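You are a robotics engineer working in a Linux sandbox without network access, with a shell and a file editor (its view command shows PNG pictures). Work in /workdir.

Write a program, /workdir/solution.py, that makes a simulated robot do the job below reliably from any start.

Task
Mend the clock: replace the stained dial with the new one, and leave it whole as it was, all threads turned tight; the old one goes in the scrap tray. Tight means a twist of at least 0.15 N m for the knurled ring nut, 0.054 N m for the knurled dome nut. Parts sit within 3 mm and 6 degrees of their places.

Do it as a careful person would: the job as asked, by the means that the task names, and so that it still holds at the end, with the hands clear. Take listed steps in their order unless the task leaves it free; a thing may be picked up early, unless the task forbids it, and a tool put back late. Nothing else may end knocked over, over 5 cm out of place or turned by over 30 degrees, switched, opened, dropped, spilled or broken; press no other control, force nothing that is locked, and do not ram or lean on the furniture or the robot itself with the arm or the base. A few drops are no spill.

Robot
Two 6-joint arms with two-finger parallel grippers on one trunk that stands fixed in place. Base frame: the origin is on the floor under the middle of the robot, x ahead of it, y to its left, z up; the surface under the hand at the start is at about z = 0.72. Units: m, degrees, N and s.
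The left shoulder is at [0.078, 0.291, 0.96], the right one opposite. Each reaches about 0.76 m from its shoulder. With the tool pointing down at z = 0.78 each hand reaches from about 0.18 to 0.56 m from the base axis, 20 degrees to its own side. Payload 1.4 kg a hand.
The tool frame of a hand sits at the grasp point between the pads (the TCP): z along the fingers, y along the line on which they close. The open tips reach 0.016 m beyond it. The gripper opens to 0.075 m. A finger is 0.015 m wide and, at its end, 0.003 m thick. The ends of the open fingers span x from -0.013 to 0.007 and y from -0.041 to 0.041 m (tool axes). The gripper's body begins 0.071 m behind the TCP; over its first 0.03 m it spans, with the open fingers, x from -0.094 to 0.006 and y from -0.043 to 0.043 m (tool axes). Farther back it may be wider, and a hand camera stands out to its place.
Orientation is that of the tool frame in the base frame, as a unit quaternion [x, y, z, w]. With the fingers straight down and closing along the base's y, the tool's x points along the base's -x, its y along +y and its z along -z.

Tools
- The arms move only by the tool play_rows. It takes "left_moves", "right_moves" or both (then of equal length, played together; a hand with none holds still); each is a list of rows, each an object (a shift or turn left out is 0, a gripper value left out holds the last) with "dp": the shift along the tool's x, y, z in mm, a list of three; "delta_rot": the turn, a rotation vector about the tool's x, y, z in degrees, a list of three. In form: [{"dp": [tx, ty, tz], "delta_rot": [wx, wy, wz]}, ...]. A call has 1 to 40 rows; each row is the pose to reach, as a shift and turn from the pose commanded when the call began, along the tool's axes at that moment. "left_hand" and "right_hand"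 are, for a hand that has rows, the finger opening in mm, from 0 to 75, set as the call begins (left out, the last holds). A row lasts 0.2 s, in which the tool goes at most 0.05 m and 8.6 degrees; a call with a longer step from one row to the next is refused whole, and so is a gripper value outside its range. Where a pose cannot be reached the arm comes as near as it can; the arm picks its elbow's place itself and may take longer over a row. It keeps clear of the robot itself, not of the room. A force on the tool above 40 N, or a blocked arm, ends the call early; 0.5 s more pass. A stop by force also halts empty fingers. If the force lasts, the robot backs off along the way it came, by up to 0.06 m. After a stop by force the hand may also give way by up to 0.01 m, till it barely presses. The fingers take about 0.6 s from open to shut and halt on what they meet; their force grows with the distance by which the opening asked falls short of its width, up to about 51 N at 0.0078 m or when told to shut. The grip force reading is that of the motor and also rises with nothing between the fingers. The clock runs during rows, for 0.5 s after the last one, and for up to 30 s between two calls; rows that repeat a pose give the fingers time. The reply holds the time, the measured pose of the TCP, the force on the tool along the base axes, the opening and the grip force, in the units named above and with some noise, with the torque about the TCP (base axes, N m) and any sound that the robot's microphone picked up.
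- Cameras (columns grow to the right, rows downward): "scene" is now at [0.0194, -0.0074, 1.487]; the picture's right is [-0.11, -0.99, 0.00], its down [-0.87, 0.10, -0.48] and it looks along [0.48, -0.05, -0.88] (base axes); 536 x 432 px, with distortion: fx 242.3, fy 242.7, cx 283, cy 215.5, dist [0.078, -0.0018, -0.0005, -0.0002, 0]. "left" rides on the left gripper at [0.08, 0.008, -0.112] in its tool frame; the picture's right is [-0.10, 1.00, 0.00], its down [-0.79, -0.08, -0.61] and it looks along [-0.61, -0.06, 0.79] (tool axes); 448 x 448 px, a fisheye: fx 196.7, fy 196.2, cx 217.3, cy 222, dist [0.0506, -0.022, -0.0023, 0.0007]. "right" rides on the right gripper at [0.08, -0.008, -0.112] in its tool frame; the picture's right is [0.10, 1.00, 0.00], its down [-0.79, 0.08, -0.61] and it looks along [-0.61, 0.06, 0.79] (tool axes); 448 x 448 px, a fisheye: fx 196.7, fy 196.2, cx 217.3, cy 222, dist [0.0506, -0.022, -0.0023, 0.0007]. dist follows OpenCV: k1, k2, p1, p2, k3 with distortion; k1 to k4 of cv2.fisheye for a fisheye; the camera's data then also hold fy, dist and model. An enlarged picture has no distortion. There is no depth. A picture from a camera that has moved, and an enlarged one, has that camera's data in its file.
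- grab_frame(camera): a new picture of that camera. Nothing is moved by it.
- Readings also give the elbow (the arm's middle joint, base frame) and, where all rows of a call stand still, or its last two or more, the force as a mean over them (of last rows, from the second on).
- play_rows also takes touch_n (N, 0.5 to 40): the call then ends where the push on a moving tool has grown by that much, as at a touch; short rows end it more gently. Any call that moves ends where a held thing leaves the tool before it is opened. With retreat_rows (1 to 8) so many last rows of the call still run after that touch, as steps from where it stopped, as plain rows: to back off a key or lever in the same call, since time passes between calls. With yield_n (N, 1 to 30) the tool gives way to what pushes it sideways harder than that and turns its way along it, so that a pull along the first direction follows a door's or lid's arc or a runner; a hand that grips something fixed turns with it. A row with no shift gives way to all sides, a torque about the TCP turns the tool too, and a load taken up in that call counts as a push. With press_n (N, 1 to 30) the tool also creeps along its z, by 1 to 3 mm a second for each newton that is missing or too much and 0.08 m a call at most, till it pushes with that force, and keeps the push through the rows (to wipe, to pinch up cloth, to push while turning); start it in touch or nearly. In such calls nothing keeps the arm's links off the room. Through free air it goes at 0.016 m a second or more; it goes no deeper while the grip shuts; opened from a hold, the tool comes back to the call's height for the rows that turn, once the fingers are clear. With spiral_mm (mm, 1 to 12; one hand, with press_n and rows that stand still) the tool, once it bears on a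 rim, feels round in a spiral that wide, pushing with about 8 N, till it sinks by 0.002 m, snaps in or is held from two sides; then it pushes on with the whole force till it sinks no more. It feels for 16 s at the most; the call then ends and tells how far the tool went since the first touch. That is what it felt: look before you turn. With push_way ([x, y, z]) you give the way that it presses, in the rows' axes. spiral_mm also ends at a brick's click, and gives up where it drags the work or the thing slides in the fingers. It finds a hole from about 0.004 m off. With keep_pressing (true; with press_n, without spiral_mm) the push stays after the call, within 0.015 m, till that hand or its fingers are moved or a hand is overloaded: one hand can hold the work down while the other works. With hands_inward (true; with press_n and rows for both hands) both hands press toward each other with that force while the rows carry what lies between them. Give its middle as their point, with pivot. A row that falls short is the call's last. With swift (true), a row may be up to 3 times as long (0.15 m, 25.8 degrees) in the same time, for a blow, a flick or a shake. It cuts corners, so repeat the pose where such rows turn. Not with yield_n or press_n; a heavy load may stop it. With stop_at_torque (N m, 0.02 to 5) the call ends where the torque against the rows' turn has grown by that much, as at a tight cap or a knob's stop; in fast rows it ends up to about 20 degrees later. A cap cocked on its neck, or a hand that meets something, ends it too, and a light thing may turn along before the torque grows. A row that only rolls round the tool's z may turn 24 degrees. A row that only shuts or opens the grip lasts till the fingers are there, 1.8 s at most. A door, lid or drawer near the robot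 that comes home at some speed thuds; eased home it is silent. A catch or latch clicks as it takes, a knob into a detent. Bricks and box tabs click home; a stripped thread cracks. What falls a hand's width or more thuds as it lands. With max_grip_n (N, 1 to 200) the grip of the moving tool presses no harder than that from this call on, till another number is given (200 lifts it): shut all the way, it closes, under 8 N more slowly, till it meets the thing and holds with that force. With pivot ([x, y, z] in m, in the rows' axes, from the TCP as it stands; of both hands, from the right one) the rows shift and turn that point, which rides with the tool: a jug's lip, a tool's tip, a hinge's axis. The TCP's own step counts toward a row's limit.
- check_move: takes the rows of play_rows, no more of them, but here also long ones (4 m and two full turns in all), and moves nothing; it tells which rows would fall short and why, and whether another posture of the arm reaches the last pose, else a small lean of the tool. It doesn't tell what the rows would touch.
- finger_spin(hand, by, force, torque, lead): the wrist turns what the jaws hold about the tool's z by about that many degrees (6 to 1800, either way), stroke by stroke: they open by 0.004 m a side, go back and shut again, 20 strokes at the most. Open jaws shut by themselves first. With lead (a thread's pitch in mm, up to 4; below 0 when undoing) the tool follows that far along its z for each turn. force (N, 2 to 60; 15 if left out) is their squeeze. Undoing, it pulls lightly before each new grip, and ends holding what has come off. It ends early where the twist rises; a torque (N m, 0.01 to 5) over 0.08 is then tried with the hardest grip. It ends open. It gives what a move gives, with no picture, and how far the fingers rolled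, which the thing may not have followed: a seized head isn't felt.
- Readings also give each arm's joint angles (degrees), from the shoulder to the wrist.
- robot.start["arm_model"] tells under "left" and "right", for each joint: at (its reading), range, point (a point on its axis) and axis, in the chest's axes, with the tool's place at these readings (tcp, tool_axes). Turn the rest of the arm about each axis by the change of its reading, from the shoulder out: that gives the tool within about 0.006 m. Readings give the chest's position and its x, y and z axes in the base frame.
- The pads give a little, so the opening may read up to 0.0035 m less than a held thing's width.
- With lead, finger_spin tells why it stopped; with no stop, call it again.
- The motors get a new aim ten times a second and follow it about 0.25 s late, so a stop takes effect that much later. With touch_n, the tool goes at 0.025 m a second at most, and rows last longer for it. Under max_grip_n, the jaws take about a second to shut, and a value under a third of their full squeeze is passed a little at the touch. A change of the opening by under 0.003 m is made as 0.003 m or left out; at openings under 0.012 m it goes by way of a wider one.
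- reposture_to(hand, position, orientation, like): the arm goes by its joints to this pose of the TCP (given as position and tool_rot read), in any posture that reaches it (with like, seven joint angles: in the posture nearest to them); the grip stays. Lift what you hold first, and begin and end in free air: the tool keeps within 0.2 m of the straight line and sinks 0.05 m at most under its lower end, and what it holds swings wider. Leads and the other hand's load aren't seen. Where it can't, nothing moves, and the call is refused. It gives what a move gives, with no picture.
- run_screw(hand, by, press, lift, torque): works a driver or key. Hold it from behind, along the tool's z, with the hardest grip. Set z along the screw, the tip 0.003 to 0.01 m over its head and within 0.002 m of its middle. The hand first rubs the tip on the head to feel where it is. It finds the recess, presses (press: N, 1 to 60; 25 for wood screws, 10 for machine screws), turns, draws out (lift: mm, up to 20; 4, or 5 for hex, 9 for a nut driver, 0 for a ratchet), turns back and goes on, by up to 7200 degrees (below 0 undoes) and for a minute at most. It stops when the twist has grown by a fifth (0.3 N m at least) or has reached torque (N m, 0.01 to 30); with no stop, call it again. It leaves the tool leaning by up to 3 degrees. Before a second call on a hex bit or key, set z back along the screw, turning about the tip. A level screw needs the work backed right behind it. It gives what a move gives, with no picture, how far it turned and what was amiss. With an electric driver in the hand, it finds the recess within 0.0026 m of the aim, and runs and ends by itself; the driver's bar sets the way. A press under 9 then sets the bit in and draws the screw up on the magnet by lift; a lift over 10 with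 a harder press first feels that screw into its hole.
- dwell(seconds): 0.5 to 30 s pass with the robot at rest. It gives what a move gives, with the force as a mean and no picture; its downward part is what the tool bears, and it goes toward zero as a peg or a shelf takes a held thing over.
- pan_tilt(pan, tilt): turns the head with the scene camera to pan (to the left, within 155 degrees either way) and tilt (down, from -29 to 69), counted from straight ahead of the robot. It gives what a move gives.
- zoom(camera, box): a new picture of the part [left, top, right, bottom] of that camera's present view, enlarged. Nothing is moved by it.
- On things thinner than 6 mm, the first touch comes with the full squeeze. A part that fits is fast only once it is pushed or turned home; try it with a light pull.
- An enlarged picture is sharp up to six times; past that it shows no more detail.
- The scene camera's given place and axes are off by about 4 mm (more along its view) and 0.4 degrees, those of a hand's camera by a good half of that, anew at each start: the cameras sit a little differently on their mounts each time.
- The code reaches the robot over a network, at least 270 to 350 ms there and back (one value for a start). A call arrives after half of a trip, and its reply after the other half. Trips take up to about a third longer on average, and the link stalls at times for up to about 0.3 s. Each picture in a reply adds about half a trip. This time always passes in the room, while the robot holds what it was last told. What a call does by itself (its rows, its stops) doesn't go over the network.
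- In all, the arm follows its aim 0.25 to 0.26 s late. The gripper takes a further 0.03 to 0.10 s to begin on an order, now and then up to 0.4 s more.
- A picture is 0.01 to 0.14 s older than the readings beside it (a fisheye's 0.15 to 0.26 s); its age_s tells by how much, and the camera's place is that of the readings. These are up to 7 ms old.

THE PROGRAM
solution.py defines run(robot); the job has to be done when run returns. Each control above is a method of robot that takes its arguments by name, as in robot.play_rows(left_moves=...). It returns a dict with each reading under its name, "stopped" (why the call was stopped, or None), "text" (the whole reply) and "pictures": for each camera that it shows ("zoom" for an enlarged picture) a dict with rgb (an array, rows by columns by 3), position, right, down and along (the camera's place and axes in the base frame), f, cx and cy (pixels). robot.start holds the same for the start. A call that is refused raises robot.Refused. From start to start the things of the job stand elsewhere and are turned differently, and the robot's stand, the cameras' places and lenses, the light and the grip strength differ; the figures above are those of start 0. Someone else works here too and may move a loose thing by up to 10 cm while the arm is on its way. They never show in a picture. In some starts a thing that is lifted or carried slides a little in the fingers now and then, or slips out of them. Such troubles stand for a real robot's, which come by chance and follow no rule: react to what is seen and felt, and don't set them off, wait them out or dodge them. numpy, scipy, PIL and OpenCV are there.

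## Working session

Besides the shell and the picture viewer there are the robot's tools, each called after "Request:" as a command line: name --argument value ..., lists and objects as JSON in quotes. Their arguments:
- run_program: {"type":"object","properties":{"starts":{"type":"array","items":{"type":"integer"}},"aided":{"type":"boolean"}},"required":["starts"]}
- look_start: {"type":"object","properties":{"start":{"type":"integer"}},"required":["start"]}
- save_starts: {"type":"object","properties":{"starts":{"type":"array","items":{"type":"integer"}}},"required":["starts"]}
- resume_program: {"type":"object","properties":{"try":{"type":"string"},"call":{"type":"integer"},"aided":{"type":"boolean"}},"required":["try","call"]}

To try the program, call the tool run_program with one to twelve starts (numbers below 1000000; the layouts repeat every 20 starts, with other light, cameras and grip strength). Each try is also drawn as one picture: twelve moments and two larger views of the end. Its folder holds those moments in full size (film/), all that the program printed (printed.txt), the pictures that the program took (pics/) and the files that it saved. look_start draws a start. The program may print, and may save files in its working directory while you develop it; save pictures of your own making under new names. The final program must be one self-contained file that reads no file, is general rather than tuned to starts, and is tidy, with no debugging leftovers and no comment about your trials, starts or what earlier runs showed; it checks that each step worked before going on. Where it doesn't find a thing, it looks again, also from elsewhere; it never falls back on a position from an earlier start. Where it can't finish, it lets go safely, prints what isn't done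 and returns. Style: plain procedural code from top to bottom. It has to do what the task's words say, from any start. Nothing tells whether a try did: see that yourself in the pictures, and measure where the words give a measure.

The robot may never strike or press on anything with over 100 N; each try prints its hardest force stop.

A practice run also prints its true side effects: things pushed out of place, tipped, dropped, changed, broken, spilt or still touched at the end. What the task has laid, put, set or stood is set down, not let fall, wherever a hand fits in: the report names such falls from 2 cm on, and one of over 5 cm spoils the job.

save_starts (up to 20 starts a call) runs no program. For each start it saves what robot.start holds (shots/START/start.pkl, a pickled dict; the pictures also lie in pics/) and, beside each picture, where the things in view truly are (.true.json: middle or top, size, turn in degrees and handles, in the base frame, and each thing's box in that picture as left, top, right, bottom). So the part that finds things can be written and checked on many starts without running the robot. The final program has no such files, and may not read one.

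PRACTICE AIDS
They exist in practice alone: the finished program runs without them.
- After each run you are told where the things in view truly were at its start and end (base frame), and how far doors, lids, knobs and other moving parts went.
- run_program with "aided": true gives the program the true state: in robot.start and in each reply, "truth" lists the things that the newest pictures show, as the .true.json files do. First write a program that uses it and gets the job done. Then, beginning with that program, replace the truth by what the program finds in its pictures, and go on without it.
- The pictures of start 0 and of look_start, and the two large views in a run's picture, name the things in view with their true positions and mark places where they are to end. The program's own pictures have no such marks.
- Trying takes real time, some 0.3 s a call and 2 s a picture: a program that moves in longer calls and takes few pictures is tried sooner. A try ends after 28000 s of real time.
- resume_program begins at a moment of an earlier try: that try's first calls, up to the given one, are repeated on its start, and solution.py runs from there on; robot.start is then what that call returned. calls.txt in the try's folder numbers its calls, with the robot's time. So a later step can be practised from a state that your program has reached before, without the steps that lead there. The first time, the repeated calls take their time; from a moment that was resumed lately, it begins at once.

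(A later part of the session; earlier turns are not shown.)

Request:
run_program --starts '[103,120,121,122,125,127,129,130,134,137,138,139]' --aided true

```text
start 103: the program ran to its end; ended at 1363 s after 626 calls; force stops 0; side effects: none; picture: runs/043_start103/film.png
truly, at the start (base frame, m): new dial middle [0.397, 0.371, 0.727], turned -177.0 degrees; stained dial middle [0.47, 0.06, 0.757], turned -90.0 degrees; scrap tray top [0.54, -0.2, 0.724], turned -90.0 degrees; onyx clock case middle [0.464, 0.06, 0.752], turned -90.0 degrees; scrap tray middle [0.54, -0.2, 0.734], turned -90.0 degrees; round gem middle [0.47, -0.41, 0.726], turned -90.0 degrees; rose attar vial middle [0.46, 0.545, 0.75], turned -78.0 degrees
truly, at the end (base frame, m): new dial middle [0.471, 0.06, 0.757], turned -90.0 degrees; knurled ring nut middle [0.47, 0.06, 0.757], turned -53.0 degrees; hour hand middle [0.482, 0.06, 0.765], turned -89.0 degrees; minute hand middle [0.49, 0.06, 0.774], turned -90.0 degrees; knurled dome nut middle [0.47, 0.06, 0.784], turned -55.0 degrees; stained dial middle [0.549, -0.196, 0.731], turned -90.0 degrees; scrap tray top [0.54, -0.2, 0.724], turned -90.0 degrees; drop gem middle [0.398, -0.479, 0.726], turned 60.0 degrees; round gem middle [0.47, -0.41, 0.726], turned -90.0 degrees; small round gem middle [0.47, -0.48, 0.726], turned -90.0 degrees; rose attar vial middle [0.46, 0.545, 0.75], turned -78.0 degrees; khus attar vial middle [0.41, 0.625, 0.75], turned -55.0 degrees; square gem middle [0.54, -0.48, 0.726], turned -110.0 degrees; scrap tray middle [0.54, -0.2, 0.734], turned -90.0 degrees; necklace setting block middle [0.47, -0.68, 0.736], turned -90.0 degrees; jasmine attar vial middle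 [0.54, 0.625, 0.75], turned -110.0 degrees
left 0 (-138, 78)
ALL DONE

start 120: the program ran to its end; ended at 1777 s after 895 calls; force stops 0; side effects: none; picture: runs/043_start120/film.png
truly, at the start (base frame, m): new dial middle [0.619, 0.126, 0.727], turned -58.0 degrees; knurled ring nut middle [0.481, 0.028, 0.757], turned -135.0 degrees; hour hand middle [0.489, 0.02, 0.765], turned -135.0 degrees; minute hand middle [0.494, 0.015, 0.774], turned -135.0 degrees; knurled dome nut middle [0.481, 0.028, 0.784], turned -135.0 degrees; stained dial middle [0.481, 0.028, 0.757], turned -135.0 degrees; scrap tray top [0.346, -0.205, 0.724], turned -135.0 degrees; scrap tray middle [0.346, -0.205, 0.734], turned -135.0 degrees; onyx clock case middle [0.477, 0.032, 0.752], turned -135.0 degrees; round gem middle [0.148, -0.304, 0.726], turned -135.0 degrees; square gem middle [0.148, -0.403, 0.726], turned -155.0 degrees
truly, at the end (base frame, m): new dial middle [0.471, 0.036, 0.757], turned -135.0 degrees; knurled ring nut middle [0.47, 0.036, 0.757], turned -14.0 degrees; hour hand middle [0.479, 0.028, 0.765], turned -134.0 degrees; minute hand middle [0.484, 0.022, 0.774], turned -134.0 degrees; knurled dome nut middle [0.47, 0.036, 0.784], turned -14.0 degrees; stained dial middle [0.351, -0.204, 0.731], turned 134.0 degrees; scrap tray top [0.346, -0.205, 0.724], turned -135.0 degrees; square gem middle [0.148, -0.403, 0.726], turned -155.0 degrees; round gem middle [0.148, -0.304, 0.726], turned -135.0 degrees; scrap tray middle [0.346, -0.205, 0.734], turned -135.0 degrees; necklace setting block middle [-0.043, -0.495, 0.736], turned -135.0 degrees; leaflet middle [0.204, -0.742, 0.853], turned -135.0 degrees
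left 12 (-54, 78)
ALL DONE

start 121: the program ran to its end; ended at 1288 s after 554 calls; force stops 0; side effects: none; picture: runs/043_start121/film.png
truly, at the start (base frame, m): new dial middle [0.557, 0.153, 0.727], turned 165.0 degrees; knurled ring nut middle [0.42, -0.04, 0.757], turned -90.0 degrees; knurled dome nut middle [0.42, -0.04, 0.784], turned -90.0 degrees; stained dial middle [0.42, -0.04, 0.757], turned -90.0 degrees; scrap tray top [0.49, -0.3, 0.724], turned -90.0 degrees; onyx clock case middle [0.414, -0.04, 0.752], turned -90.0 degrees; scrap tray middle [0.49, -0.3, 0.734], turned -90.0 degrees; rose attar vial middle [0.41, 0.445, 0.75], turned -78.0 degrees; round gem middle [0.42, -0.51, 0.726], turned -90.0 degrees
truly, at the end (base frame, m): new dial middle [0.42, -0.04, 0.757], turned -89.0 degrees; knurled ring nut middle [0.42, -0.04, 0.757], turned -5.0 degrees; hour hand middle [0.431, -0.04, 0.765], turned -88.0 degrees; minute hand middle [0.439, -0.04, 0.774], turned -88.0 degrees; knurled dome nut middle [0.42, -0.04, 0.784], turned 9.0 degrees; stained dial middle [0.503, -0.298, 0.731], turned -90.0 degrees; scrap tray top [0.49, -0.3, 0.724], turned -90.0 degrees; rose attar vial middle [0.41, 0.445, 0.75], turned -78.0 degrees; khus attar vial middle [0.36, 0.525, 0.75], turned -55.0 degrees; round gem middle [0.42, -0.51, 0.726], turned -90.0 degrees; drop gem middle [0.348, -0.579, 0.726], turned 60.0 degrees; small round gem middle [0.42, -0.58, 0.726], turned -90.0 degrees; scrap tray middle [0.49, -0.3, 0.734], turned -90.0 degrees; jasmine attar vial middle [0.49, 0.525, 0.75], turned -110.0 degrees; square gem middle [0.49, -0.58, 0.726], turned -110.0 degrees; attar gift stand middle [0.44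, 0.705, 0.732], turned -90.0 degrees
right 0 (-78, 144)
ALL DONE

start 122: the program ran to its end; ended at 1442 s after 634 calls; force stops 0; side effects: none; picture: runs/043_start122/film.png
truly, at the start (base frame, m): new dial middle [0.442, 0.132, 0.727], turned 98.0 degrees; knurled ring nut middle [0.42, -0.09, 0.757], turned -90.0 degrees; hour hand middle [0.432, -0.09, 0.765], turned -90.0 degrees; minute hand middle [0.439, -0.09, 0.774], turned -90.0 degrees; knurled dome nut middle [0.42, -0.09, 0.784], turned -90.0 degrees; stained dial middle [0.42, -0.09, 0.757], turned -90.0 degrees; scrap tray top [0.49, -0.35, 0.724], turned -90.0 degrees; onyx clock case middle [0.414, -0.09, 0.752], turned -90.0 degrees; scrap tray middle [0.49, -0.35, 0.734], turned -90.0 degrees; round gem middle [0.42, -0.56, 0.726], turned -90.0 degrees; leaflet middle [0.691, 0.013, 0.853], turned -85.0 degrees; rose attar vial middle [0.41, 0.395, 0.75], turned -78.0 degrees
truly, at the end (base frame, m): new dial middle [0.42, -0.09, 0.757], turned -90.0 degrees; knurled ring nut middle [0.42, -0.09, 0.757], turned -57.0 degrees; hour hand middle [0.432, -0.089, 0.765], turned -89.0 degrees; minute hand middle [0.44, -0.089, 0.774], turned -89.0 degrees; knurled dome nut middle [0.42, -0.09, 0.784], turned -48.0 degrees; stained dial middle [0.502, -0.346, 0.731], turned 0.0 degrees; scrap tray top [0.49, -0.35, 0.724], turned -90.0 degrees; khus attar vial middle [0.36, 0.475, 0.75], turned -55.0 degrees; rose attar vial middle [0.41, 0.395, 0.75], turned -78.0 degrees; round gem middle [0.42, -0.56, 0.726], turned -90.0 degrees; jasmine attar vial middle [0.49, 0.475, 0.75], turned -110.0 degrees; scrap tray middle [0.49, -0.35, 0.734], turned -90.0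 degrees; drop gem middle [0.348, -0.629, 0.726], turned 60.0 degrees; small round gem middle [0.42, -0.63, 0.726], turned -90.0 degrees; attar gift stand middle [0.44, 0.655, 0.732], turned -90.0 degrees; square gem middle [0.49, -0.63, 0.726], turned -110.0 degrees
right 0 (-78, 138)
Mishap: the dial is out of sight.
ALL DONE

start 125: the program ran to its end; ended at 1208 s after 513 calls; force stops 0; side effects: none; picture: runs/043_start125/film.png
truly, at the start (base frame, m): new dial middle [0.357, 0.1, 0.727], turned 129.0 degrees; knurled ring nut middle [0.32, -0.09, 0.757], turned -90.0 degrees; hour hand middle [0.332, -0.09, 0.765], turned -90.0 degrees; minute hand middle [0.339, -0.09, 0.774], turned -90.0 degrees; knurled dome nut middle [0.32, -0.09, 0.784], turned -90.0 degrees; stained dial middle [0.32, -0.09, 0.757], turned -90.0 degrees; scrap tray top [0.39, -0.35, 0.724], turned -90.0 degrees; onyx clock case middle [0.314, -0.09, 0.752], turned -90.0 degrees; scrap tray middle [0.39, -0.35, 0.734], turned -90.0 degrees; leaflet middle [0.628, -0.188, 0.853], turned -87.0 degrees; rose attar vial middle [0.31, 0.395, 0.75], turned -78.0 degrees; round gem middle [0.32, -0.56, 0.726], turned -90.0 degrees
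truly, at the end (base frame, m): new dial middle [0.32, -0.091, 0.757], turned -91.0 degrees; knurled ring nut middle [0.319, -0.091, 0.757], turned 14.0 degrees; hour hand middle [0.331, -0.091, 0.765], turned -90.0 degrees; minute hand middle [0.338, -0.091, 0.774], turned -90.0 degrees; knurled dome nut middle [0.319, -0.091, 0.784], turned 13.0 degrees; stained dial middle [0.388, -0.346, 0.731], turned -180.0 degrees; scrap tray top [0.39, -0.35, 0.724], turned -90.0 degrees; rose attar vial middle [0.31, 0.395, 0.75], turned -78.0 degrees; khus attar vial middle [0.26, 0.475, 0.75], turned -55.0 degrees; jasmine attar vial middle [0.39, 0.475, 0.75], turned -110.0 degrees; scrap tray middle [0.39, -0.35, 0.734], turned -90.0 degrees; round gem middle [0.32, -0.56, 0.726], turned -90.0 degrees; drop gem middle [0.248, -0.629, 0.726], turned 60.0 degrees; small round gem middle [0.32, -0.63, 0.726], turned -90.0 degrees; attar gift stand middle [0.34, 0.655, 0.732], turned -90.0 degrees; square gem middle [0.39, -0.63, 0.726], turned -110.0 degrees
right 0 (-72, 150)
ALL DONE

start 127: the program ran to its end; ended at 1429 s after 637 calls; force stops 0; side effects: none; picture: runs/043_start127/film.png
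truly, at the start (base frame, m): new dial middle [0.445, 0.212, 0.727], turned -76.0 degrees; knurled ring nut middle [0.42, -0.04, 0.757], turned -90.0 degrees; hour hand middle [0.432, -0.04, 0.765], turned -90.0 degrees; minute hand middle [0.439, -0.04, 0.774], turned -90.0 degrees; knurled dome nut middle [0.42, -0.04, 0.784], turned -90.0 degrees; stained dial middle [0.42, -0.04, 0.757], turned -90.0 degrees; scrap tray top [0.49, -0.3, 0.724], turned -90.0 degrees; onyx clock case middle [0.414, -0.04, 0.752], turned -90.0 degrees; scrap tray middle [0.49, -0.3, 0.734], turned -90.0 degrees; rose attar vial middle [0.41, 0.445, 0.75], turned -78.0 degrees; round gem middle [0.42, -0.51, 0.726], turned -90.0 degrees; khus attar vial middle [0.36, 0.525, 0.75], turned -55.0 degrees; drop gem middle [0.348, -0.579, 0.726], turned 60.0 degrees; small round gem middle [0.42, -0.58, 0.726], turned -90.0 degrees; jasmine attar vial middle [0.49, 0.525, 0.75], turned -110.0 degrees
truly, at the end (base frame, m): new dial middle [0.42, -0.04, 0.757], turned -90.0 degrees; knurled ring nut middle [0.419, -0.04, 0.757], turned -51.0 degrees; hour hand middle [0.431, -0.04, 0.765], turned -88.0 degrees; minute hand middle [0.439, -0.04, 0.774], turned -89.0 degrees; knurled dome nut middle [0.419, -0.04, 0.784], turned -56.0 degrees; stained dial middle [0.496, -0.298, 0.731], turned -180.0 degrees; scrap tray top [0.49, -0.3, 0.724], turned -90.0 degrees; rose attar vial middle [0.41, 0.445, 0.75], turned -78.0 degrees; khus attar vial middle [0.36, 0.525, 0.75], turned -55.0 degrees; round gem middle [0.42, -0.51, 0.726], turned -90.0 degrees; drop gem middle [0.348, -0.579, 0.726], turned 60.0 degrees; small round gem middle [0.42, -0.58, 0.726], turned -90.0 degrees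; scrap tray middle [0.49, -0.3, 0.734], turned -90.0 degrees; jasmine attar vial middle [0.49, 0.525, 0.75], turned -110.0 degrees; square gem middle [0.49, -0.58, 0.726], turned -110.0 degrees; attar gift stand middle [0.44, 0.705, 0.732], turned -90.0 degrees
right 0 (-72, 144)
ALL DONE

start 129: the program ran to its end; ended at 1389 s after 602 calls; force stops 0; side effects: none; picture: runs/043_start129/film.png
truly, at the start (base frame, m): new dial middle [0.434, 0.178, 0.727], turned -106.0 degrees; knurled ring nut middle [0.42, -0.04, 0.757], turned -90.0 degrees; hour hand middle [0.432, -0.04, 0.765], turned -90.0 degrees; minute hand middle [0.439, -0.04, 0.774], turned -90.0 degrees; knurled dome nut middle [0.42, -0.04, 0.784], turned -90.0 degrees; stained dial middle [0.42, -0.04, 0.757], turned -90.0 degrees; scrap tray top [0.49, -0.3, 0.724], turned -90.0 degrees; onyx clock case middle [0.414, -0.04, 0.752], turned -90.0 degrees; scrap tray middle [0.49, -0.3, 0.734], turned -90.0 degrees; round gem middle [0.42, -0.51, 0.726], turned -90.0 degrees; rose attar vial middle [0.41, 0.445, 0.75], turned -78.0 degrees
truly, at the end (base frame, m): new dial middle [0.42, -0.041, 0.757], turned -91.0 degrees; knurled ring nut middle [0.42, -0.04, 0.757], turned 10.0 degrees; hour hand middle [0.431, -0.04, 0.765], turned -89.0 degrees; minute hand middle [0.439, -0.04, 0.774], turned -90.0 degrees; knurled dome nut middle [0.42, -0.04, 0.784], turned 11.0 degrees; stained dial middle [0.5, -0.294, 0.731], turned -179.0 degrees; scrap tray top [0.49, -0.3, 0.724], turned -90.0 degrees; rose attar vial middle [0.41, 0.445, 0.75], turned -78.0 degrees; khus attar vial middle [0.36, 0.525, 0.75], turned -55.0 degrees; round gem middle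 [0.42, -0.51, 0.726], turned -90.0 degrees; drop gem middle [0.348, -0.579, 0.726], turned 60.0 degrees; small round gem middle [0.42, -0.58, 0.726], turned -90.0 degrees; scrap tray middle [0.49, -0.3, 0.734], turned -90.0 degrees; jasmine attar vial middle [0.49, 0.525, 0.75], turned -110.0 degrees; square gem middle [0.49, -0.58, 0.726], turned -110.0 degrees; attar gift stand middle [0.44, 0.705, 0.732], turned -90.0 degrees
right 0 (-78, 144)
ALL DONE

start 130: the program ran to its end; ended at 1545 s after 679 calls; force stops 0; side effects: none; picture: runs/043_start130/film.png
truly, at the start (base frame, m): new dial middle [0.602, 0.169, 0.727], turned 18.0 degrees; stained dial middle [0.481, 0.028, 0.757], turned -135.0 degrees; scrap tray top [0.346, -0.205, 0.724], turned -135.0 degrees; scrap tray middle [0.346, -0.205, 0.734], turned -135.0 degrees; onyx clock case middle [0.477, 0.033, 0.752], turned -135.0 degrees; round gem middle [0.148, -0.304, 0.726], turned -135.0 degrees; leaflet middle [0.658, -0.258, 0.853], turned -146.0 degrees; square gem middle [0.148, -0.403, 0.726], turned -155.0 degrees
truly, at the end (base frame, m): new dial middle [0.482, 0.029, 0.757], turned -134.0 degrees; knurled ring nut middle [0.482, 0.029, 0.757], turned 52.0 degrees; hour hand middle [0.49, 0.021, 0.765], turned -134.0 degrees; minute hand middle [0.496, 0.016, 0.774], turned -133.0 degrees; knurled dome nut middle [0.482, 0.029, 0.784], turned 53.0 degrees; stained dial middle [0.343, -0.203, 0.731], turned 135.0 degrees; scrap tray top [0.347, -0.205, 0.724], turned -135.0 degrees; round gem middle [0.148, -0.304, 0.726], turned -135.0 degrees; scrap tray middle [0.347, -0.205, 0.734], turned -135.0 degrees; necklace setting block middle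 [-0.042, -0.495, 0.736], turned -135.0 degrees; leaflet middle [0.204, -0.742, 0.853], turned -135.0 degrees; leaflet middle [0.658, -0.258, 0.853], turned -146.0 degrees
left 6 (-96, 114)
ALL DONE

start 134: the program ran to its end; ended at 1532 s after 687 calls; force stops 0; side effects: none; picture: runs/043_start134/film.png
truly, at the start (base frame, m): new dial middle [0.615, 0.016, 0.727], turned -5.0 degrees; knurled ring nut middle [0.47, -0.14, 0.757], turned -90.0 degrees; hour hand middle [0.482, -0.14, 0.765], turned -90.0 degrees; knurled dome nut middle [0.47, -0.14, 0.784], turned -90.0 degrees; stained dial middle [0.47, -0.14, 0.757], turned -90.0 degrees; scrap tray top [0.54, -0.4, 0.724], turned -90.0 degrees; onyx clock case middle [0.464, -0.14, 0.752], turned -90.0 degrees; scrap tray middle [0.54, -0.4, 0.734], turned -90.0 degrees; round gem middle [0.47, -0.61, 0.726], turned -90.0 degrees; drop gem middle [0.398, -0.679, 0.726], turned 60.0 degrees; rose attar vial middle [0.46, 0.345, 0.75], turned -78.0 degrees; small round gem middle [0.47, -0.68, 0.726], turned -90.0 degrees
truly, at the end (base frame, m): new dial middle [0.47, -0.14, 0.757], turned -89.0 degrees; knurled ring nut middle [0.469, -0.14, 0.757], turned -61.0 degrees; hour hand middle [0.481, -0.14, 0.765], turned -89.0 degrees; minute hand middle [0.489, -0.14, 0.774], turned -89.0 degrees; knurled dome nut middle [0.469, -0.14, 0.784], turned -55.0 degrees; stained dial middle [0.553, -0.399, 0.731], turned -180.0 degrees; scrap tray top [0.54, -0.4, 0.724], turned -90.0 degrees; khus attar vial middle [0.41, 0.425, 0.75], turned -55.0 degrees; rose attar vial middle [0.46, 0.345, 0.75], turned -78.0 degrees; jasmine attar vial middle [0.54, 0.425, 0.75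], turned -110.0 degrees; scrap tray middle [0.54, -0.4, 0.734], turned -90.0 degrees; round gem middle [0.47, -0.61, 0.726], turned -90.0 degrees; attar gift stand middle [0.49, 0.605, 0.732], turned -90.0 degrees; drop gem middle [0.398, -0.679, 0.726], turned 60.0 degrees; onyx clock case middle [0.463, -0.14, 0.752], turned -90.0 degrees; small round gem middle [0.47, -0.68, 0.726], turned -90.0 degrees
right 0 (-84, 132)
ALL DONE

start 137: the program ran to its end; ended at 1393 s after 623 calls; force stops 0; side effects: none; picture: runs/043_start137/film.png
truly, at the start (base frame, m): new dial middle [0.553, 0.216, 0.727], turned 87.0 degrees; knurled ring nut middle [0.47, 0.06, 0.757], turned -90.0 degrees; knurled dome nut middle [0.47, 0.06, 0.784], turned -90.0 degrees; stained dial middle [0.47, 0.06, 0.757], turned -90.0 degrees; scrap tray top [0.54, -0.2, 0.724], turned -90.0 degrees; onyx clock case middle [0.464, 0.06, 0.752], turned -90.0 degrees; scrap tray middle [0.54, -0.2, 0.734], turned -90.0 degrees; round gem middle [0.47, -0.41, 0.726], turned -90.0 degrees
truly, at the end (base frame, m): new dial middle [0.469, 0.061, 0.757], turned -91.0 degrees; knurled ring nut middle [0.47, 0.061, 0.757], turned -59.0 degrees; hour hand middle [0.481, 0.06, 0.765], turned -91.0 degrees; minute hand middle [0.489, 0.06, 0.774], turned -91.0 degrees; knurled dome nut middle [0.47, 0.061, 0.784], turned -47.0 degrees; stained dial middle [0.546, -0.193, 0.731], turned -90.0 degrees; scrap tray top [0.54, -0.2, 0.724], turned -90.0 degrees; drop gem middle [0.398, -0.479, 0.726], turned 60.0 degrees; round gem middle [0.47, -0.41, 0.726], turned -90.0 degrees; small round gem middle [0.47, -0.48, 0.726], turned -90.0 degrees; rose attar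 vial middle [0.46, 0.545, 0.75], turned -78.0 degrees; khus attar vial middle [0.41, 0.625, 0.75], turned -55.0 degrees; square gem middle [0.54, -0.48, 0.726], turned -110.0 degrees; scrap tray middle [0.54, -0.2, 0.734], turned -90.0 degrees; necklace setting block middle [0.47, -0.68, 0.736], turned -90.0 degrees; jasmine attar vial middle [0.54, 0.625, 0.75], turned -110.0 degrees
left 2 (-138, 78)
Mishap: the minute hand is not where it was.
ALL DONE

start 138: the program ran to its end; ended at 1340 s after 575 calls; force stops 0; side effects: none; picture: runs/043_start138/film.png
truly, at the start (base frame, m): new dial middle [0.375, 0.163, 0.727], turned -31.0 degrees; knurled ring nut middle [0.47, -0.04, 0.757], turned -90.0 degrees; stained dial middle [0.47, -0.04, 0.757], turned -90.0 degrees; scrap tray top [0.54, -0.3, 0.724], turned -90.0 degrees; onyx clock case middle [0.464, -0.04, 0.752], turned -90.0 degrees; scrap tray middle [0.54, -0.3, 0.734], turned -90.0 degrees; rose attar vial middle [0.46, 0.445, 0.75], turned -78.0 degrees
truly, at the end (base frame, m): new dial middle [0.469, -0.039, 0.757], turned -90.0 degrees; knurled ring nut middle [0.469, -0.039, 0.757], turned -52.0 degrees; hour hand middle [0.481, -0.039, 0.765], turned -88.0 degrees; minute hand middle [0.489, -0.039, 0.774], turned -89.0 degrees; knurled dome nut middle [0.469, -0.039, 0.784], turned -32.0 degrees; stained dial middle [0.55, -0.295, 0.731], turned -180.0 degrees; scrap tray top [0.54, -0.3, 0.724], turned -90.0 degrees; khus attar vial middle [0.41, 0.525, 0.75], turned -55.0 degrees; rose attar vial middle [0.46, 0.445, 0.75], turned -78.0 degrees; drop gem middle [0.398, -0.579, 0.726], turned 60.0 degrees; round gem middle [0.47, -0.51, 0.726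], turned -90.0 degrees; small round gem middle [0.47, -0.58, 0.726], turned -90.0 degrees; scrap tray middle [0.54, -0.3, 0.734], turned -90.0 degrees; jasmine attar vial middle [0.54, 0.525, 0.75], turned -110.0 degrees; square gem middle [0.54, -0.58, 0.726], turned -110.0 degrees; attar gift stand middle [0.49, 0.705, 0.732], turned -90.0 degrees
right 4 (-78, 138)
ALL DONE

start 139: the program ran to its end; ended at 1311 s after 535 calls; force stops 0; side effects: none; picture: runs/043_start139/film.png
truly, at the start (base frame, m): new dial middle [0.38, 0.078, 0.727], turned -151.0 degrees; knurled ring nut middle [0.32, -0.14, 0.757], turned -90.0 degrees; hour hand middle [0.332, -0.14, 0.765], turned -90.0 degrees; minute hand middle [0.339, -0.14, 0.774], turned -90.0 degrees; knurled dome nut middle [0.32, -0.14, 0.784], turned -90.0 degrees; stained dial middle [0.32, -0.14, 0.757], turned -90.0 degrees; scrap tray top [0.39, -0.4, 0.724], turned -90.0 degrees; onyx clock case middle [0.314, -0.14, 0.752], turned -90.0 degrees; scrap tray middle [0.39, -0.4, 0.734], turned -90.0 degrees; round gem middle [0.32, -0.61, 0.726], turned -90.0 degrees; small round gem middle [0.32, -0.68, 0.726], turned -90.0 degrees; drop gem middle [0.248, -0.679, 0.726], turned 60.0 degrees; rose attar vial middle [0.31, 0.345, 0.75], turned -78.0 degrees; square gem middle [0.39, -0.68, 0.726], turned -110.0 degrees; leaflet middle [0.661, -0.154, 0.853], turned -96.0 degrees
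truly, at the end (base frame, m): new dial middle [0.318, -0.14, 0.757], turned -89.0 degrees; knurled ring nut middle [0.318, -0.141, 0.757], turned 129.0 degrees; hour hand middle [0.329, -0.14, 0.765], turned -87.0 degrees; minute hand middle [0.337, -0.14, 0.774], turned -87.0 degrees; knurled dome nut middle [0.318, -0.141, 0.784], turned 6.0 degrees; stained dial middle [0.399, -0.395, 0.731], turned 180.0 degrees; scrap tray top [0.39, -0.4, 0.724], turned -90.0 degrees; khus attar vial middle [0.26, 0.425, 0.75], turned -55.0 degrees; rose attar vial middle [0.31, 0.345, 0.75], turned -78.0 degrees; jasmine attar vial middle [0.39, 0.425, 0.75], turned -110.0 degrees; scrap tray middle [0.39, -0.4, 0.734], turned -90.0 degrees; attar gift stand middle [0.34, 0.605, 0.732], turned -90.0 degrees; round gem middle [0.32, -0.61, 0.726], turned -90.0 degrees; onyx clock case middle [0.312, -0.141, 0.752], turned -90.0 degrees; drop gem middle [0.248, -0.679, 0.726], turned 60.0 degrees; small round gem middle [0.32, -0.68, 0.726], turned -90.0 degrees
right 0 (-84, 138)
ALL DONE
```

```bash
cd /workdir; ls; ls dev; wc -l dev/p*.py; ls runs | tail -15
```

```text
__pycache__
dev
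pics
runs
shots
solution.py
start0
D0.npy
a1.py
a10.py
a11.py
a12.py
a13.py
a2.py
a3.py
a4.py
a5.py
a6.py
a7.py
a8.py
a9.py
base0.py
base1.py
dev_hooks.py
e1.py
e10.py
e11.py
e12.py
e13.py
e14.py
e15.py
e16.py
e17.py
e18.py
e19.py
e2.py
e3.py
e4.py
e5.py
e6.py
e7.py
e8.py
e9.py
e_common.py
e_drop.py
e_strip.py
ed.py
edit.py
f.sh
final.py
full.py
jumps.py
kin0.py
lay.py
lint.py
low.py
lw.py
mk.sh
mon.py
mont.py
mp.py
off.py
old
old_core.py
p1_core.py
p2_vis.py
p3_scene.py
p4_work.py
p5_dial.py
p6_back.py
p7_main.py
rd.py
rows_036.pkl
rows_039.pkl
sees.py
stop1.py
t1.py
t10.py
t11.py
t12.py
t13.py
t14.py
t15.py
t16.py
t17.py
t18.py
t19.py
t2.py
t3.py
t4.py
t5.py
t6.py
t7.py
t8.py
t9.py
t_hold.py
t_plan.py
tiles.py
tmp.py
tr.py
vis0.py
vis1.py
x1.py
x_drop.py
x_near.py
  316 dev/p1_core.py
  401 dev/p2_vis.py
  217 dev/p3_scene.py
  349 dev/p4_work.py
  211 dev/p5_dial.py
  244 dev/p6_back.py
   88 dev/p7_main.py
 1826 total
042_start105
042_start116
042_start119
043_start103
043_start120
043_start121
043_start122
043_start125
043_start127
043_start129
043_start130
043_start134
043_start137
043_start138
043_start139
```

```bash
cd /workdir; ls runs/043_start120 | head -30; wc -l runs/043_start120/dbg.txt; cat runs/043_start120/printed.txt | head -60
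```

```text
calls.txt
ck_0.pkl
ck_1.pkl
ck_10.pkl
ck_11.pkl
ck_12.pkl
ck_2.pkl
ck_3.pkl
ck_4.pkl
ck_5.pkl
ck_6.pkl
ck_7.pkl
ck_8.pkl
ck_9.pkl
dbg.txt
film
film.png
log.pkl
pics
printed.txt
solution.py
737 runs/043_start120/dbg.txt
left 12 (-54, 78)
ALL DONE
```

```bash
cd /workdir; cut -c1-170 runs/043_start120/dbg.txt | awk '{print $1}' | sort | uniq -c | sort -rn | head -30; grep -n "^step\|^=== \|shaft\b" runs/043_start120/dbg.txt | cut -c1-170 | head -60
```

```text
    139 home
     99 look
     97 tug
     59 twist
     59 tighten
     34 turned
     34 lower
     33 stroke
     26 see
     16 land
     15 pull
     13 dial
     13 ==
     13 ##
      8 ticks
      8 on
      8 landed
      8 grip
      5 lowered
      5 held
      5 down
      4 press
      4 parked
      4 fetched
      3 veins
      2 tight
      2 started
      2 pushed
      2 loosen
      2 hover
395:   on shaft n483 [-0.59 -1.31 24.04]
403:   on shaft n491 [0.23 0.48 5.82]
587:   on shaft n709 [ 0.73  0.07 23.24]
597:   on shaft n719 [ 0.64 -0.66  9.98]
621:   on shaft n750 [ 0.33 -0.84 24.86]
627:   on shaft n756 [ 0.63 -0.6  18.5 ]
658:   on shaft n796 [ 0.08  0.28 29.42]
663:   on shaft n801 [ 0.18  0.22 29.64]
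```

```bash
cd /workdir; cat dev/p1_core.py
```

```text
"""Mend the onyx clock: swap the stained dial for the new one and put nuts and hands back."""
from contextlib import suppress
from itertools import product
from types import SimpleNamespace

import cv2
import numpy as np
from numpy.linalg import inv, norm
from scipy.optimize import least_squares
from scipy.spatial.transform import Rotation
from scipy.special import erf

MM = 0.001
TABLE = 0.72
SLAB = 30 * MM                # height of the case's top over the table
PLATE = 3 * MM                # height of a dial's face over what it lies on
MOUNTED = TABLE + SLAB + PLATE      # base z of a dial's face on the clock
JOINTS = [0, 1, 3, 4, 5, 6]                                  # the moving ones of the seven read
FRICTION = np.radians([0.2, 0.8, 0.48, 0.34, 0.22, 0.35])    # how far a moving joint trails its command
STIFFNESS = np.array([80, 80, 80, 10, 10, 10])               # of the joints, N m per radian
DOUBT = np.r_[np.radians([1, 1, 1, 2, 2, 2]), 8 * MM, 8 * MM, 4 * MM]      # usual size of an arm's errors and offset

S = SimpleNamespace()


class Trouble(Exception):
    """A step can't be finished."""


# ---------------------------------------------------------------- frames

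def frame(rotation=np.eye(3), origin=(0, 0, 0)):
    pose = np.eye(4)
    pose[:3, :3], pose[:3, 3] = rotation, origin
    return pose


def shift(x=0.0, y=0.0, z=0.0):
    return frame(origin=(x, y, z))


def turn(x=0.0, y=0.0, z=0.0):
    """Rotation by a rotation vector in degrees."""
    return frame(Rotation.from_rotvec([x, y, z], degrees=True).as_matrix())


def twist(six):
    return frame(cv2.Rodrigues(np.array(six[:3], float))[0], six[3:6])


def apply(pose, points):
    return np.asarray(points, float) @ pose[:3, :3].T + pose[:3, 3]


def rotvec(matrix):
    return Rotation.from_matrix(matrix[:3, :3]).as_rotvec()


def wrap(degrees):
    return (degrees + 180) % 360 - 180


def heading(pose):
    """Direction of a frame's y axis about the vertical, 0 along the base's y, in degrees."""
    return np.degrees(np.arctan2(-pose[0, 1], pose[1, 1]))


def tilt_of(pose):
    """Angle between a frame's z axis and the vertical, in degrees."""
    return np.degrees(np.arcsin(min(norm(pose[:2, 2]), 1)))


def level(x, y, z, yaw=0.0):
    return shift(x, y, z) @ turn(z=yaw)


def raised(pose, z):
    return shift(z=z - pose[2, 3]) @ pose


def blend(a, b, share):
    rotation = cv2.Rodrigues(rotvec(b[:3, :3] @ a[:3, :3].T) * share)[0] @ a[:3, :3]
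    return frame(rotation, a[:3, 3] + (b[:3, 3] - a[:3, 3]) * share)


DOWN = frame(np.diag([-1.0, 1.0, -1.0]))      # fingers down, camera on the -x side
TIP = shift(1 * MM, 0, 16 * MM)               # middle of the fingers' flat ends, in the tool frame
BULK = MM * np.array([(x, side * y, z) for side in (1, -1) for x, y, z in        # outline of a hand, from TIP
                      ((0, 16, 0), (-20, 26, -32), (6, 26, -32), (-58, 40, -58), (-95, 43, -87), (6, 43, -87),
                       (98, 25, -125), (70, 25, -105), (-95, 43, -160))])


# ---------------------------------------------------------------- arms

def read_pose(reply, hand):
    return frame(Rotation.from_quat(reply[hand + "_tool_rot"]).as_matrix(), reply[hand + "_position"])


def camera_pose(picture):
    axes = np.array([picture["right"], picture["down"], picture["along"]]).T
    return frame(Rotation.from_matrix(axes).as_matrix(), picture["position"])


def make_arm(start, hand):
    """Kinematics and running state of one arm. All its poses are those of the finger ends."""
    model = start["arm_model"][hand]
    chest = np.array(start["chest position"])
    axes = np.array(model["axis"])[JOINTS]
    tool = frame(Rotation.from_matrix(np.array(model["tool_axes"]).T).as_matrix(), chest + model["tcp"])
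    arm = SimpleNamespace(name=hand, zero=np.radians(model["at"])[JOINTS], rest=tool @ TIP,
                          limits=np.radians(model["range"])[JOINTS],
                          points=chest + np.array(model["point"])[JOINTS],
                          axes=axes / norm(axes, axis=1)[:, None])
    arm.q = arm.zero.copy()           # joint angles as read
    arm.want = arm.zero.copy()        # joint angles as asked for
    arm.lean = np.zeros(6)            # share of each joint's friction that its command makes up for
    arm.aim = arm.zero.copy()         # joint angles as commanded
    arm.error = np.zeros(6)           # true joint angles less those read
    arm.offset = np.zeros(3)          # places as the head sees them less those that the joints give
    arm.eye = inv(arm.rest) @ camera_pose(start["pictures"][hand])
    arm.gap = start[hand + "_finger_gap"]
    arm.held = None                   # pose of a carried thing, from the finger ends
    arm.refuge = None                 # where to lay that thing if its step fails
    return arm


def forward(arm, q, with_jacobian=False):
    pose, axes, points = shift(*arm.offset), [], []
    for axis, point, angle in zip(arm.axes, arm.points, q - arm.zero):
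        axes.append(pose[:3, :3] @ axis)
        points.append(apply(pose, point))
        rotation = cv2.Rodrigues(axis * angle)[0]
        pose = pose @ frame(rotation, point - rotation @ point)
    pose = pose @ arm.rest
    if with_jacobian:
        return pose, np.vstack([np.cross(axes, pose[:3, 3] - np.array(points)).T, np.array(axes).T])
    return pose


def miss(goal, pose):
    return np.r_[goal[:3, 3] - pose[:3, 3], cv2.Rodrigues(goal[:3, :3] @ pose[:3, :3].T)[0].ravel()]


def inverse(arm, goal, seed):
    """Joint angles near the seed that give the goal, or None."""
    q = seed.copy()
    for _ in range(30):
        pose, jacobian = forward(arm, q, True)
        error = miss(goal, pose)
        if np.abs(error).max() < 2e-5:
            return q
        step = np.linalg.solve(jacobian.T @ jacobian + 1e-6 * np.eye(6), jacobian.T @ error)
        q += step * min(1.0, 0.5 / np.abs(step).max())
    return None


def slack(arm, q):
    """Degrees left to the nearest joint limit."""
    return np.degrees(np.minimum(q - arm.limits[:, 0], arm.limits[:, 1] - q).min())


def where(arm):
    return forward(arm, arm.q + arm.error)


def call(name, **arguments):
    """Run a robot control and take over its readings."""
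    reply = getattr(S.robot, name)(**arguments)
    if "left_position" in reply:
        S.reply = reply
        S.heard += "".join(row for row in reply["text"].splitlines() if row.startswith("heard"))
        for arm in S.arms.values():
            q = np.radians(reply[arm.name + "_joint angles"])[JOINTS]
            pose, jacobian = forward(arm, q, True)
            weight = np.array([18, 18, 18, 1, 1, 1])
            rows = np.vstack([jacobian * weight[:, None], 1.6 * np.eye(6)])
            error = miss(shift(*arm.offset) @ read_pose(reply, arm.name) @ TIP, pose) * weight
            arm.q = q + np.linalg.lstsq(rows, np.r_[error, np.zeros(6)], rcond=None)[0]
            arm.gap = reply[arm.name + "_finger_gap"]
    return reply


def play(arm, path, gap=None, **options):
    """Go through a list of joint angles, with commands that lead the joints by their friction; gap is in m."""
    if min(slack(arm, q) for q in path) < 1.5:
        raise Trouble("a pose is beyond the %s arm's reach" % arm.name)
    if gap is not None:
        options[arm.name + "_hand"] = float(np.clip(gap / MM, 0, 75))
    for first in range(0, len(path), 40):
        origin = inv(forward(arm, arm.aim) @ inv(TIP))
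        rows = options[arm.name + "_moves"] = []
        for q in path[first:first + 40]:
            arm.lean = np.clip(arm.lean + (q - arm.want) / np.radians(0.15), -1, 1)
            arm.want = q
            step = origin @ forward(arm, q + arm.lean * FRICTION) @ inv(TIP)
            rows.append({"dp": (step[:3, 3] / MM).tolist(), "delta_rot": np.degrees(rotvec(step)).tolist()})
        try:
            reply = call("play_rows", **options)
        except S.robot.Refused as refusal:
            arm.want, arm.lean = arm.aim.copy(), np.zeros(6)
            raise Trouble("a move is refused: %s" % refusal) from None
        arm.aim = arm.want + arm.lean * FRICTION
        if reply["stopped"] or "out of reach" in reply["text"]:
            arm.aim, arm.want, arm.lean = arm.q.copy(), arm.q.copy(), np.zeros(6)
            if "torque grew" not in (reply["stopped"] or ""):
                raise Trouble(reply["stopped"] or "a pose is beyond the %s arm's reach" % arm.name)
            break
    return reply


def line(arm, goals, step=30 * MM, spin=6.5):
    """Joint angles to ask for along straight lines through true poses."""
    q = arm.want + arm.error
    pose, path = forward(arm, q), []
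    for goal in goals:
        error = miss(goal, pose)
        count = int(max(1, np.ceil(norm(error[:3]) / step), np.ceil(np.degrees(norm(error[3:])) / spin)))
        for i in range(count):
            q = inverse(arm, blend(pose, goal, (i + 1) / count), q)
            if q is None:
                raise Trouble("a pose is beyond the %s arm's reach" % arm.name)
            path.append(q - arm.error)
        pose = goal
    return path


def move(arm, *goals, gap=None, step=30 * MM, spin=6.5, **options):
    return play(arm, line(arm, goals, step, spin), gap, **options)


def fingers(arm, gap, rows=4, **options):
    return play(arm, [arm.want] * rows, gap, **options)


def press(arm, newtons):
    """Push straight down from where the hand stands, by leading each joint as far as it gives."""
    give = -newtons * forward(arm, arm.q + arm.error, True)[1][2] / STIFFNESS
    start = arm.want - arm.q
    return play(arm, [arm.q + start + (give - start) * share for share in np.linspace(0, 1, 7)[1:]])


def posture(arm, goal):
    """Joint angles as read for a true pose, with room to spare at the limits, or None."""
    bulk = apply(goal, BULK)
    out = apply(goal, (0, 0, -0.2))[:2] - arm.points[0][:2]
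    if norm(out) > 0.6 or ((bulk[:, 0] < 0.18) & (bulk[:, 2] < 0.885)).any():       # too far, or in the robot's stand
        return None
    q = np.radians([0.0, 50, 80, 55, 90, 0])
    q[0] = np.arctan2(out[1], out[0]) * arm.axes[0][2]
    pose, jacobian = forward(arm, q, True)
    q[5] = miss(goal, pose)[3:] @ jacobian[3:, 5]
    q = inverse(arm, goal, q) if slack(arm, q) > -20 else None
    if q is None:
        return None
    q = np.radians(wrap(np.degrees(q))) - arm.error
    return q if slack(arm, q) > 5 and q[2] + arm.error[2] > np.radians(24) else None


def travel(arm, goal, gap=None, pace=1.0, load=np.eye(4), **options):
    """Rise, then go to a pose by the joints without dipping on the way; a load, given in the hand, stays level."""
    last = posture(arm, goal)
    if last is None:
        raise Trouble("a pose is beyond the %s arm's reach" % arm.name)
    rise(arm)
    first = arm.want
    ends = [forward(arm, q + arm.error) @ load for q in (first, last)]
    floor = min(end[2, 3] for end in ends)
    size = max(norm(ends[0][:3, 3] - ends[1][:3, 3]) / 0.03, np.degrees(np.abs(last - first).max()) / 9)
    path = []
    for share in np.linspace(0, 1, int(size / pace) + 4)[1:-1]:
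        q = first + (last - first) * (1 - np.cos(share * np.pi)) / 2 + arm.error
        pose = forward(arm, q) @ load
        if pose[2, 2] > 0:
            pose = level(*pose[:3, 3], heading(pose))
        better = inverse(arm, raised(pose, max(floor, pose[2, 3])) @ inv(load), q)
        path.append((q if better is None or slack(arm, better - arm.error) < 2 else better) - arm.error)
    return play(arm, path + [last], gap, swift=True, **options)


def rest(arm):
    """Put the hand beside the robot, where it hides nothing."""
    side = np.sign(arm.points[0][1])
    goal = level(0.25, side * 0.40, 0.89, side * 25) @ DOWN
    if norm(miss(goal, where(arm))[:3]) > 0.04:
        travel(arm, goal, gap=75 * MM)


def make_way(arm):
    for other in S.arms.values():
        if other is not arm:
            rest(other)


def stand_back():
    """Clear the head's view of the table."""
    make_way(None)
    S.overview = None


def gripping(arm):
    return arm.gap > 1.5 * MM and S.reply[arm.name + "_grip_force"] > 10


def pull_up(arm):
    """The force with which the hand pulls upward; below 0 it presses down."""
    return -S.reply[arm.name + "_force"][2]


def twisting(arm):
    """The torque about the tool's own axis, without its sign."""
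    return abs(np.dot(S.reply[arm.name + "_torque"], forward(arm, arm.q)[:3, 2]))


def learn_sag(arm, gain):
    """Shift later commands by a share of what the free arm has just fallen short."""
    arm.aim = arm.aim + gain * (arm.q - arm.want)
```

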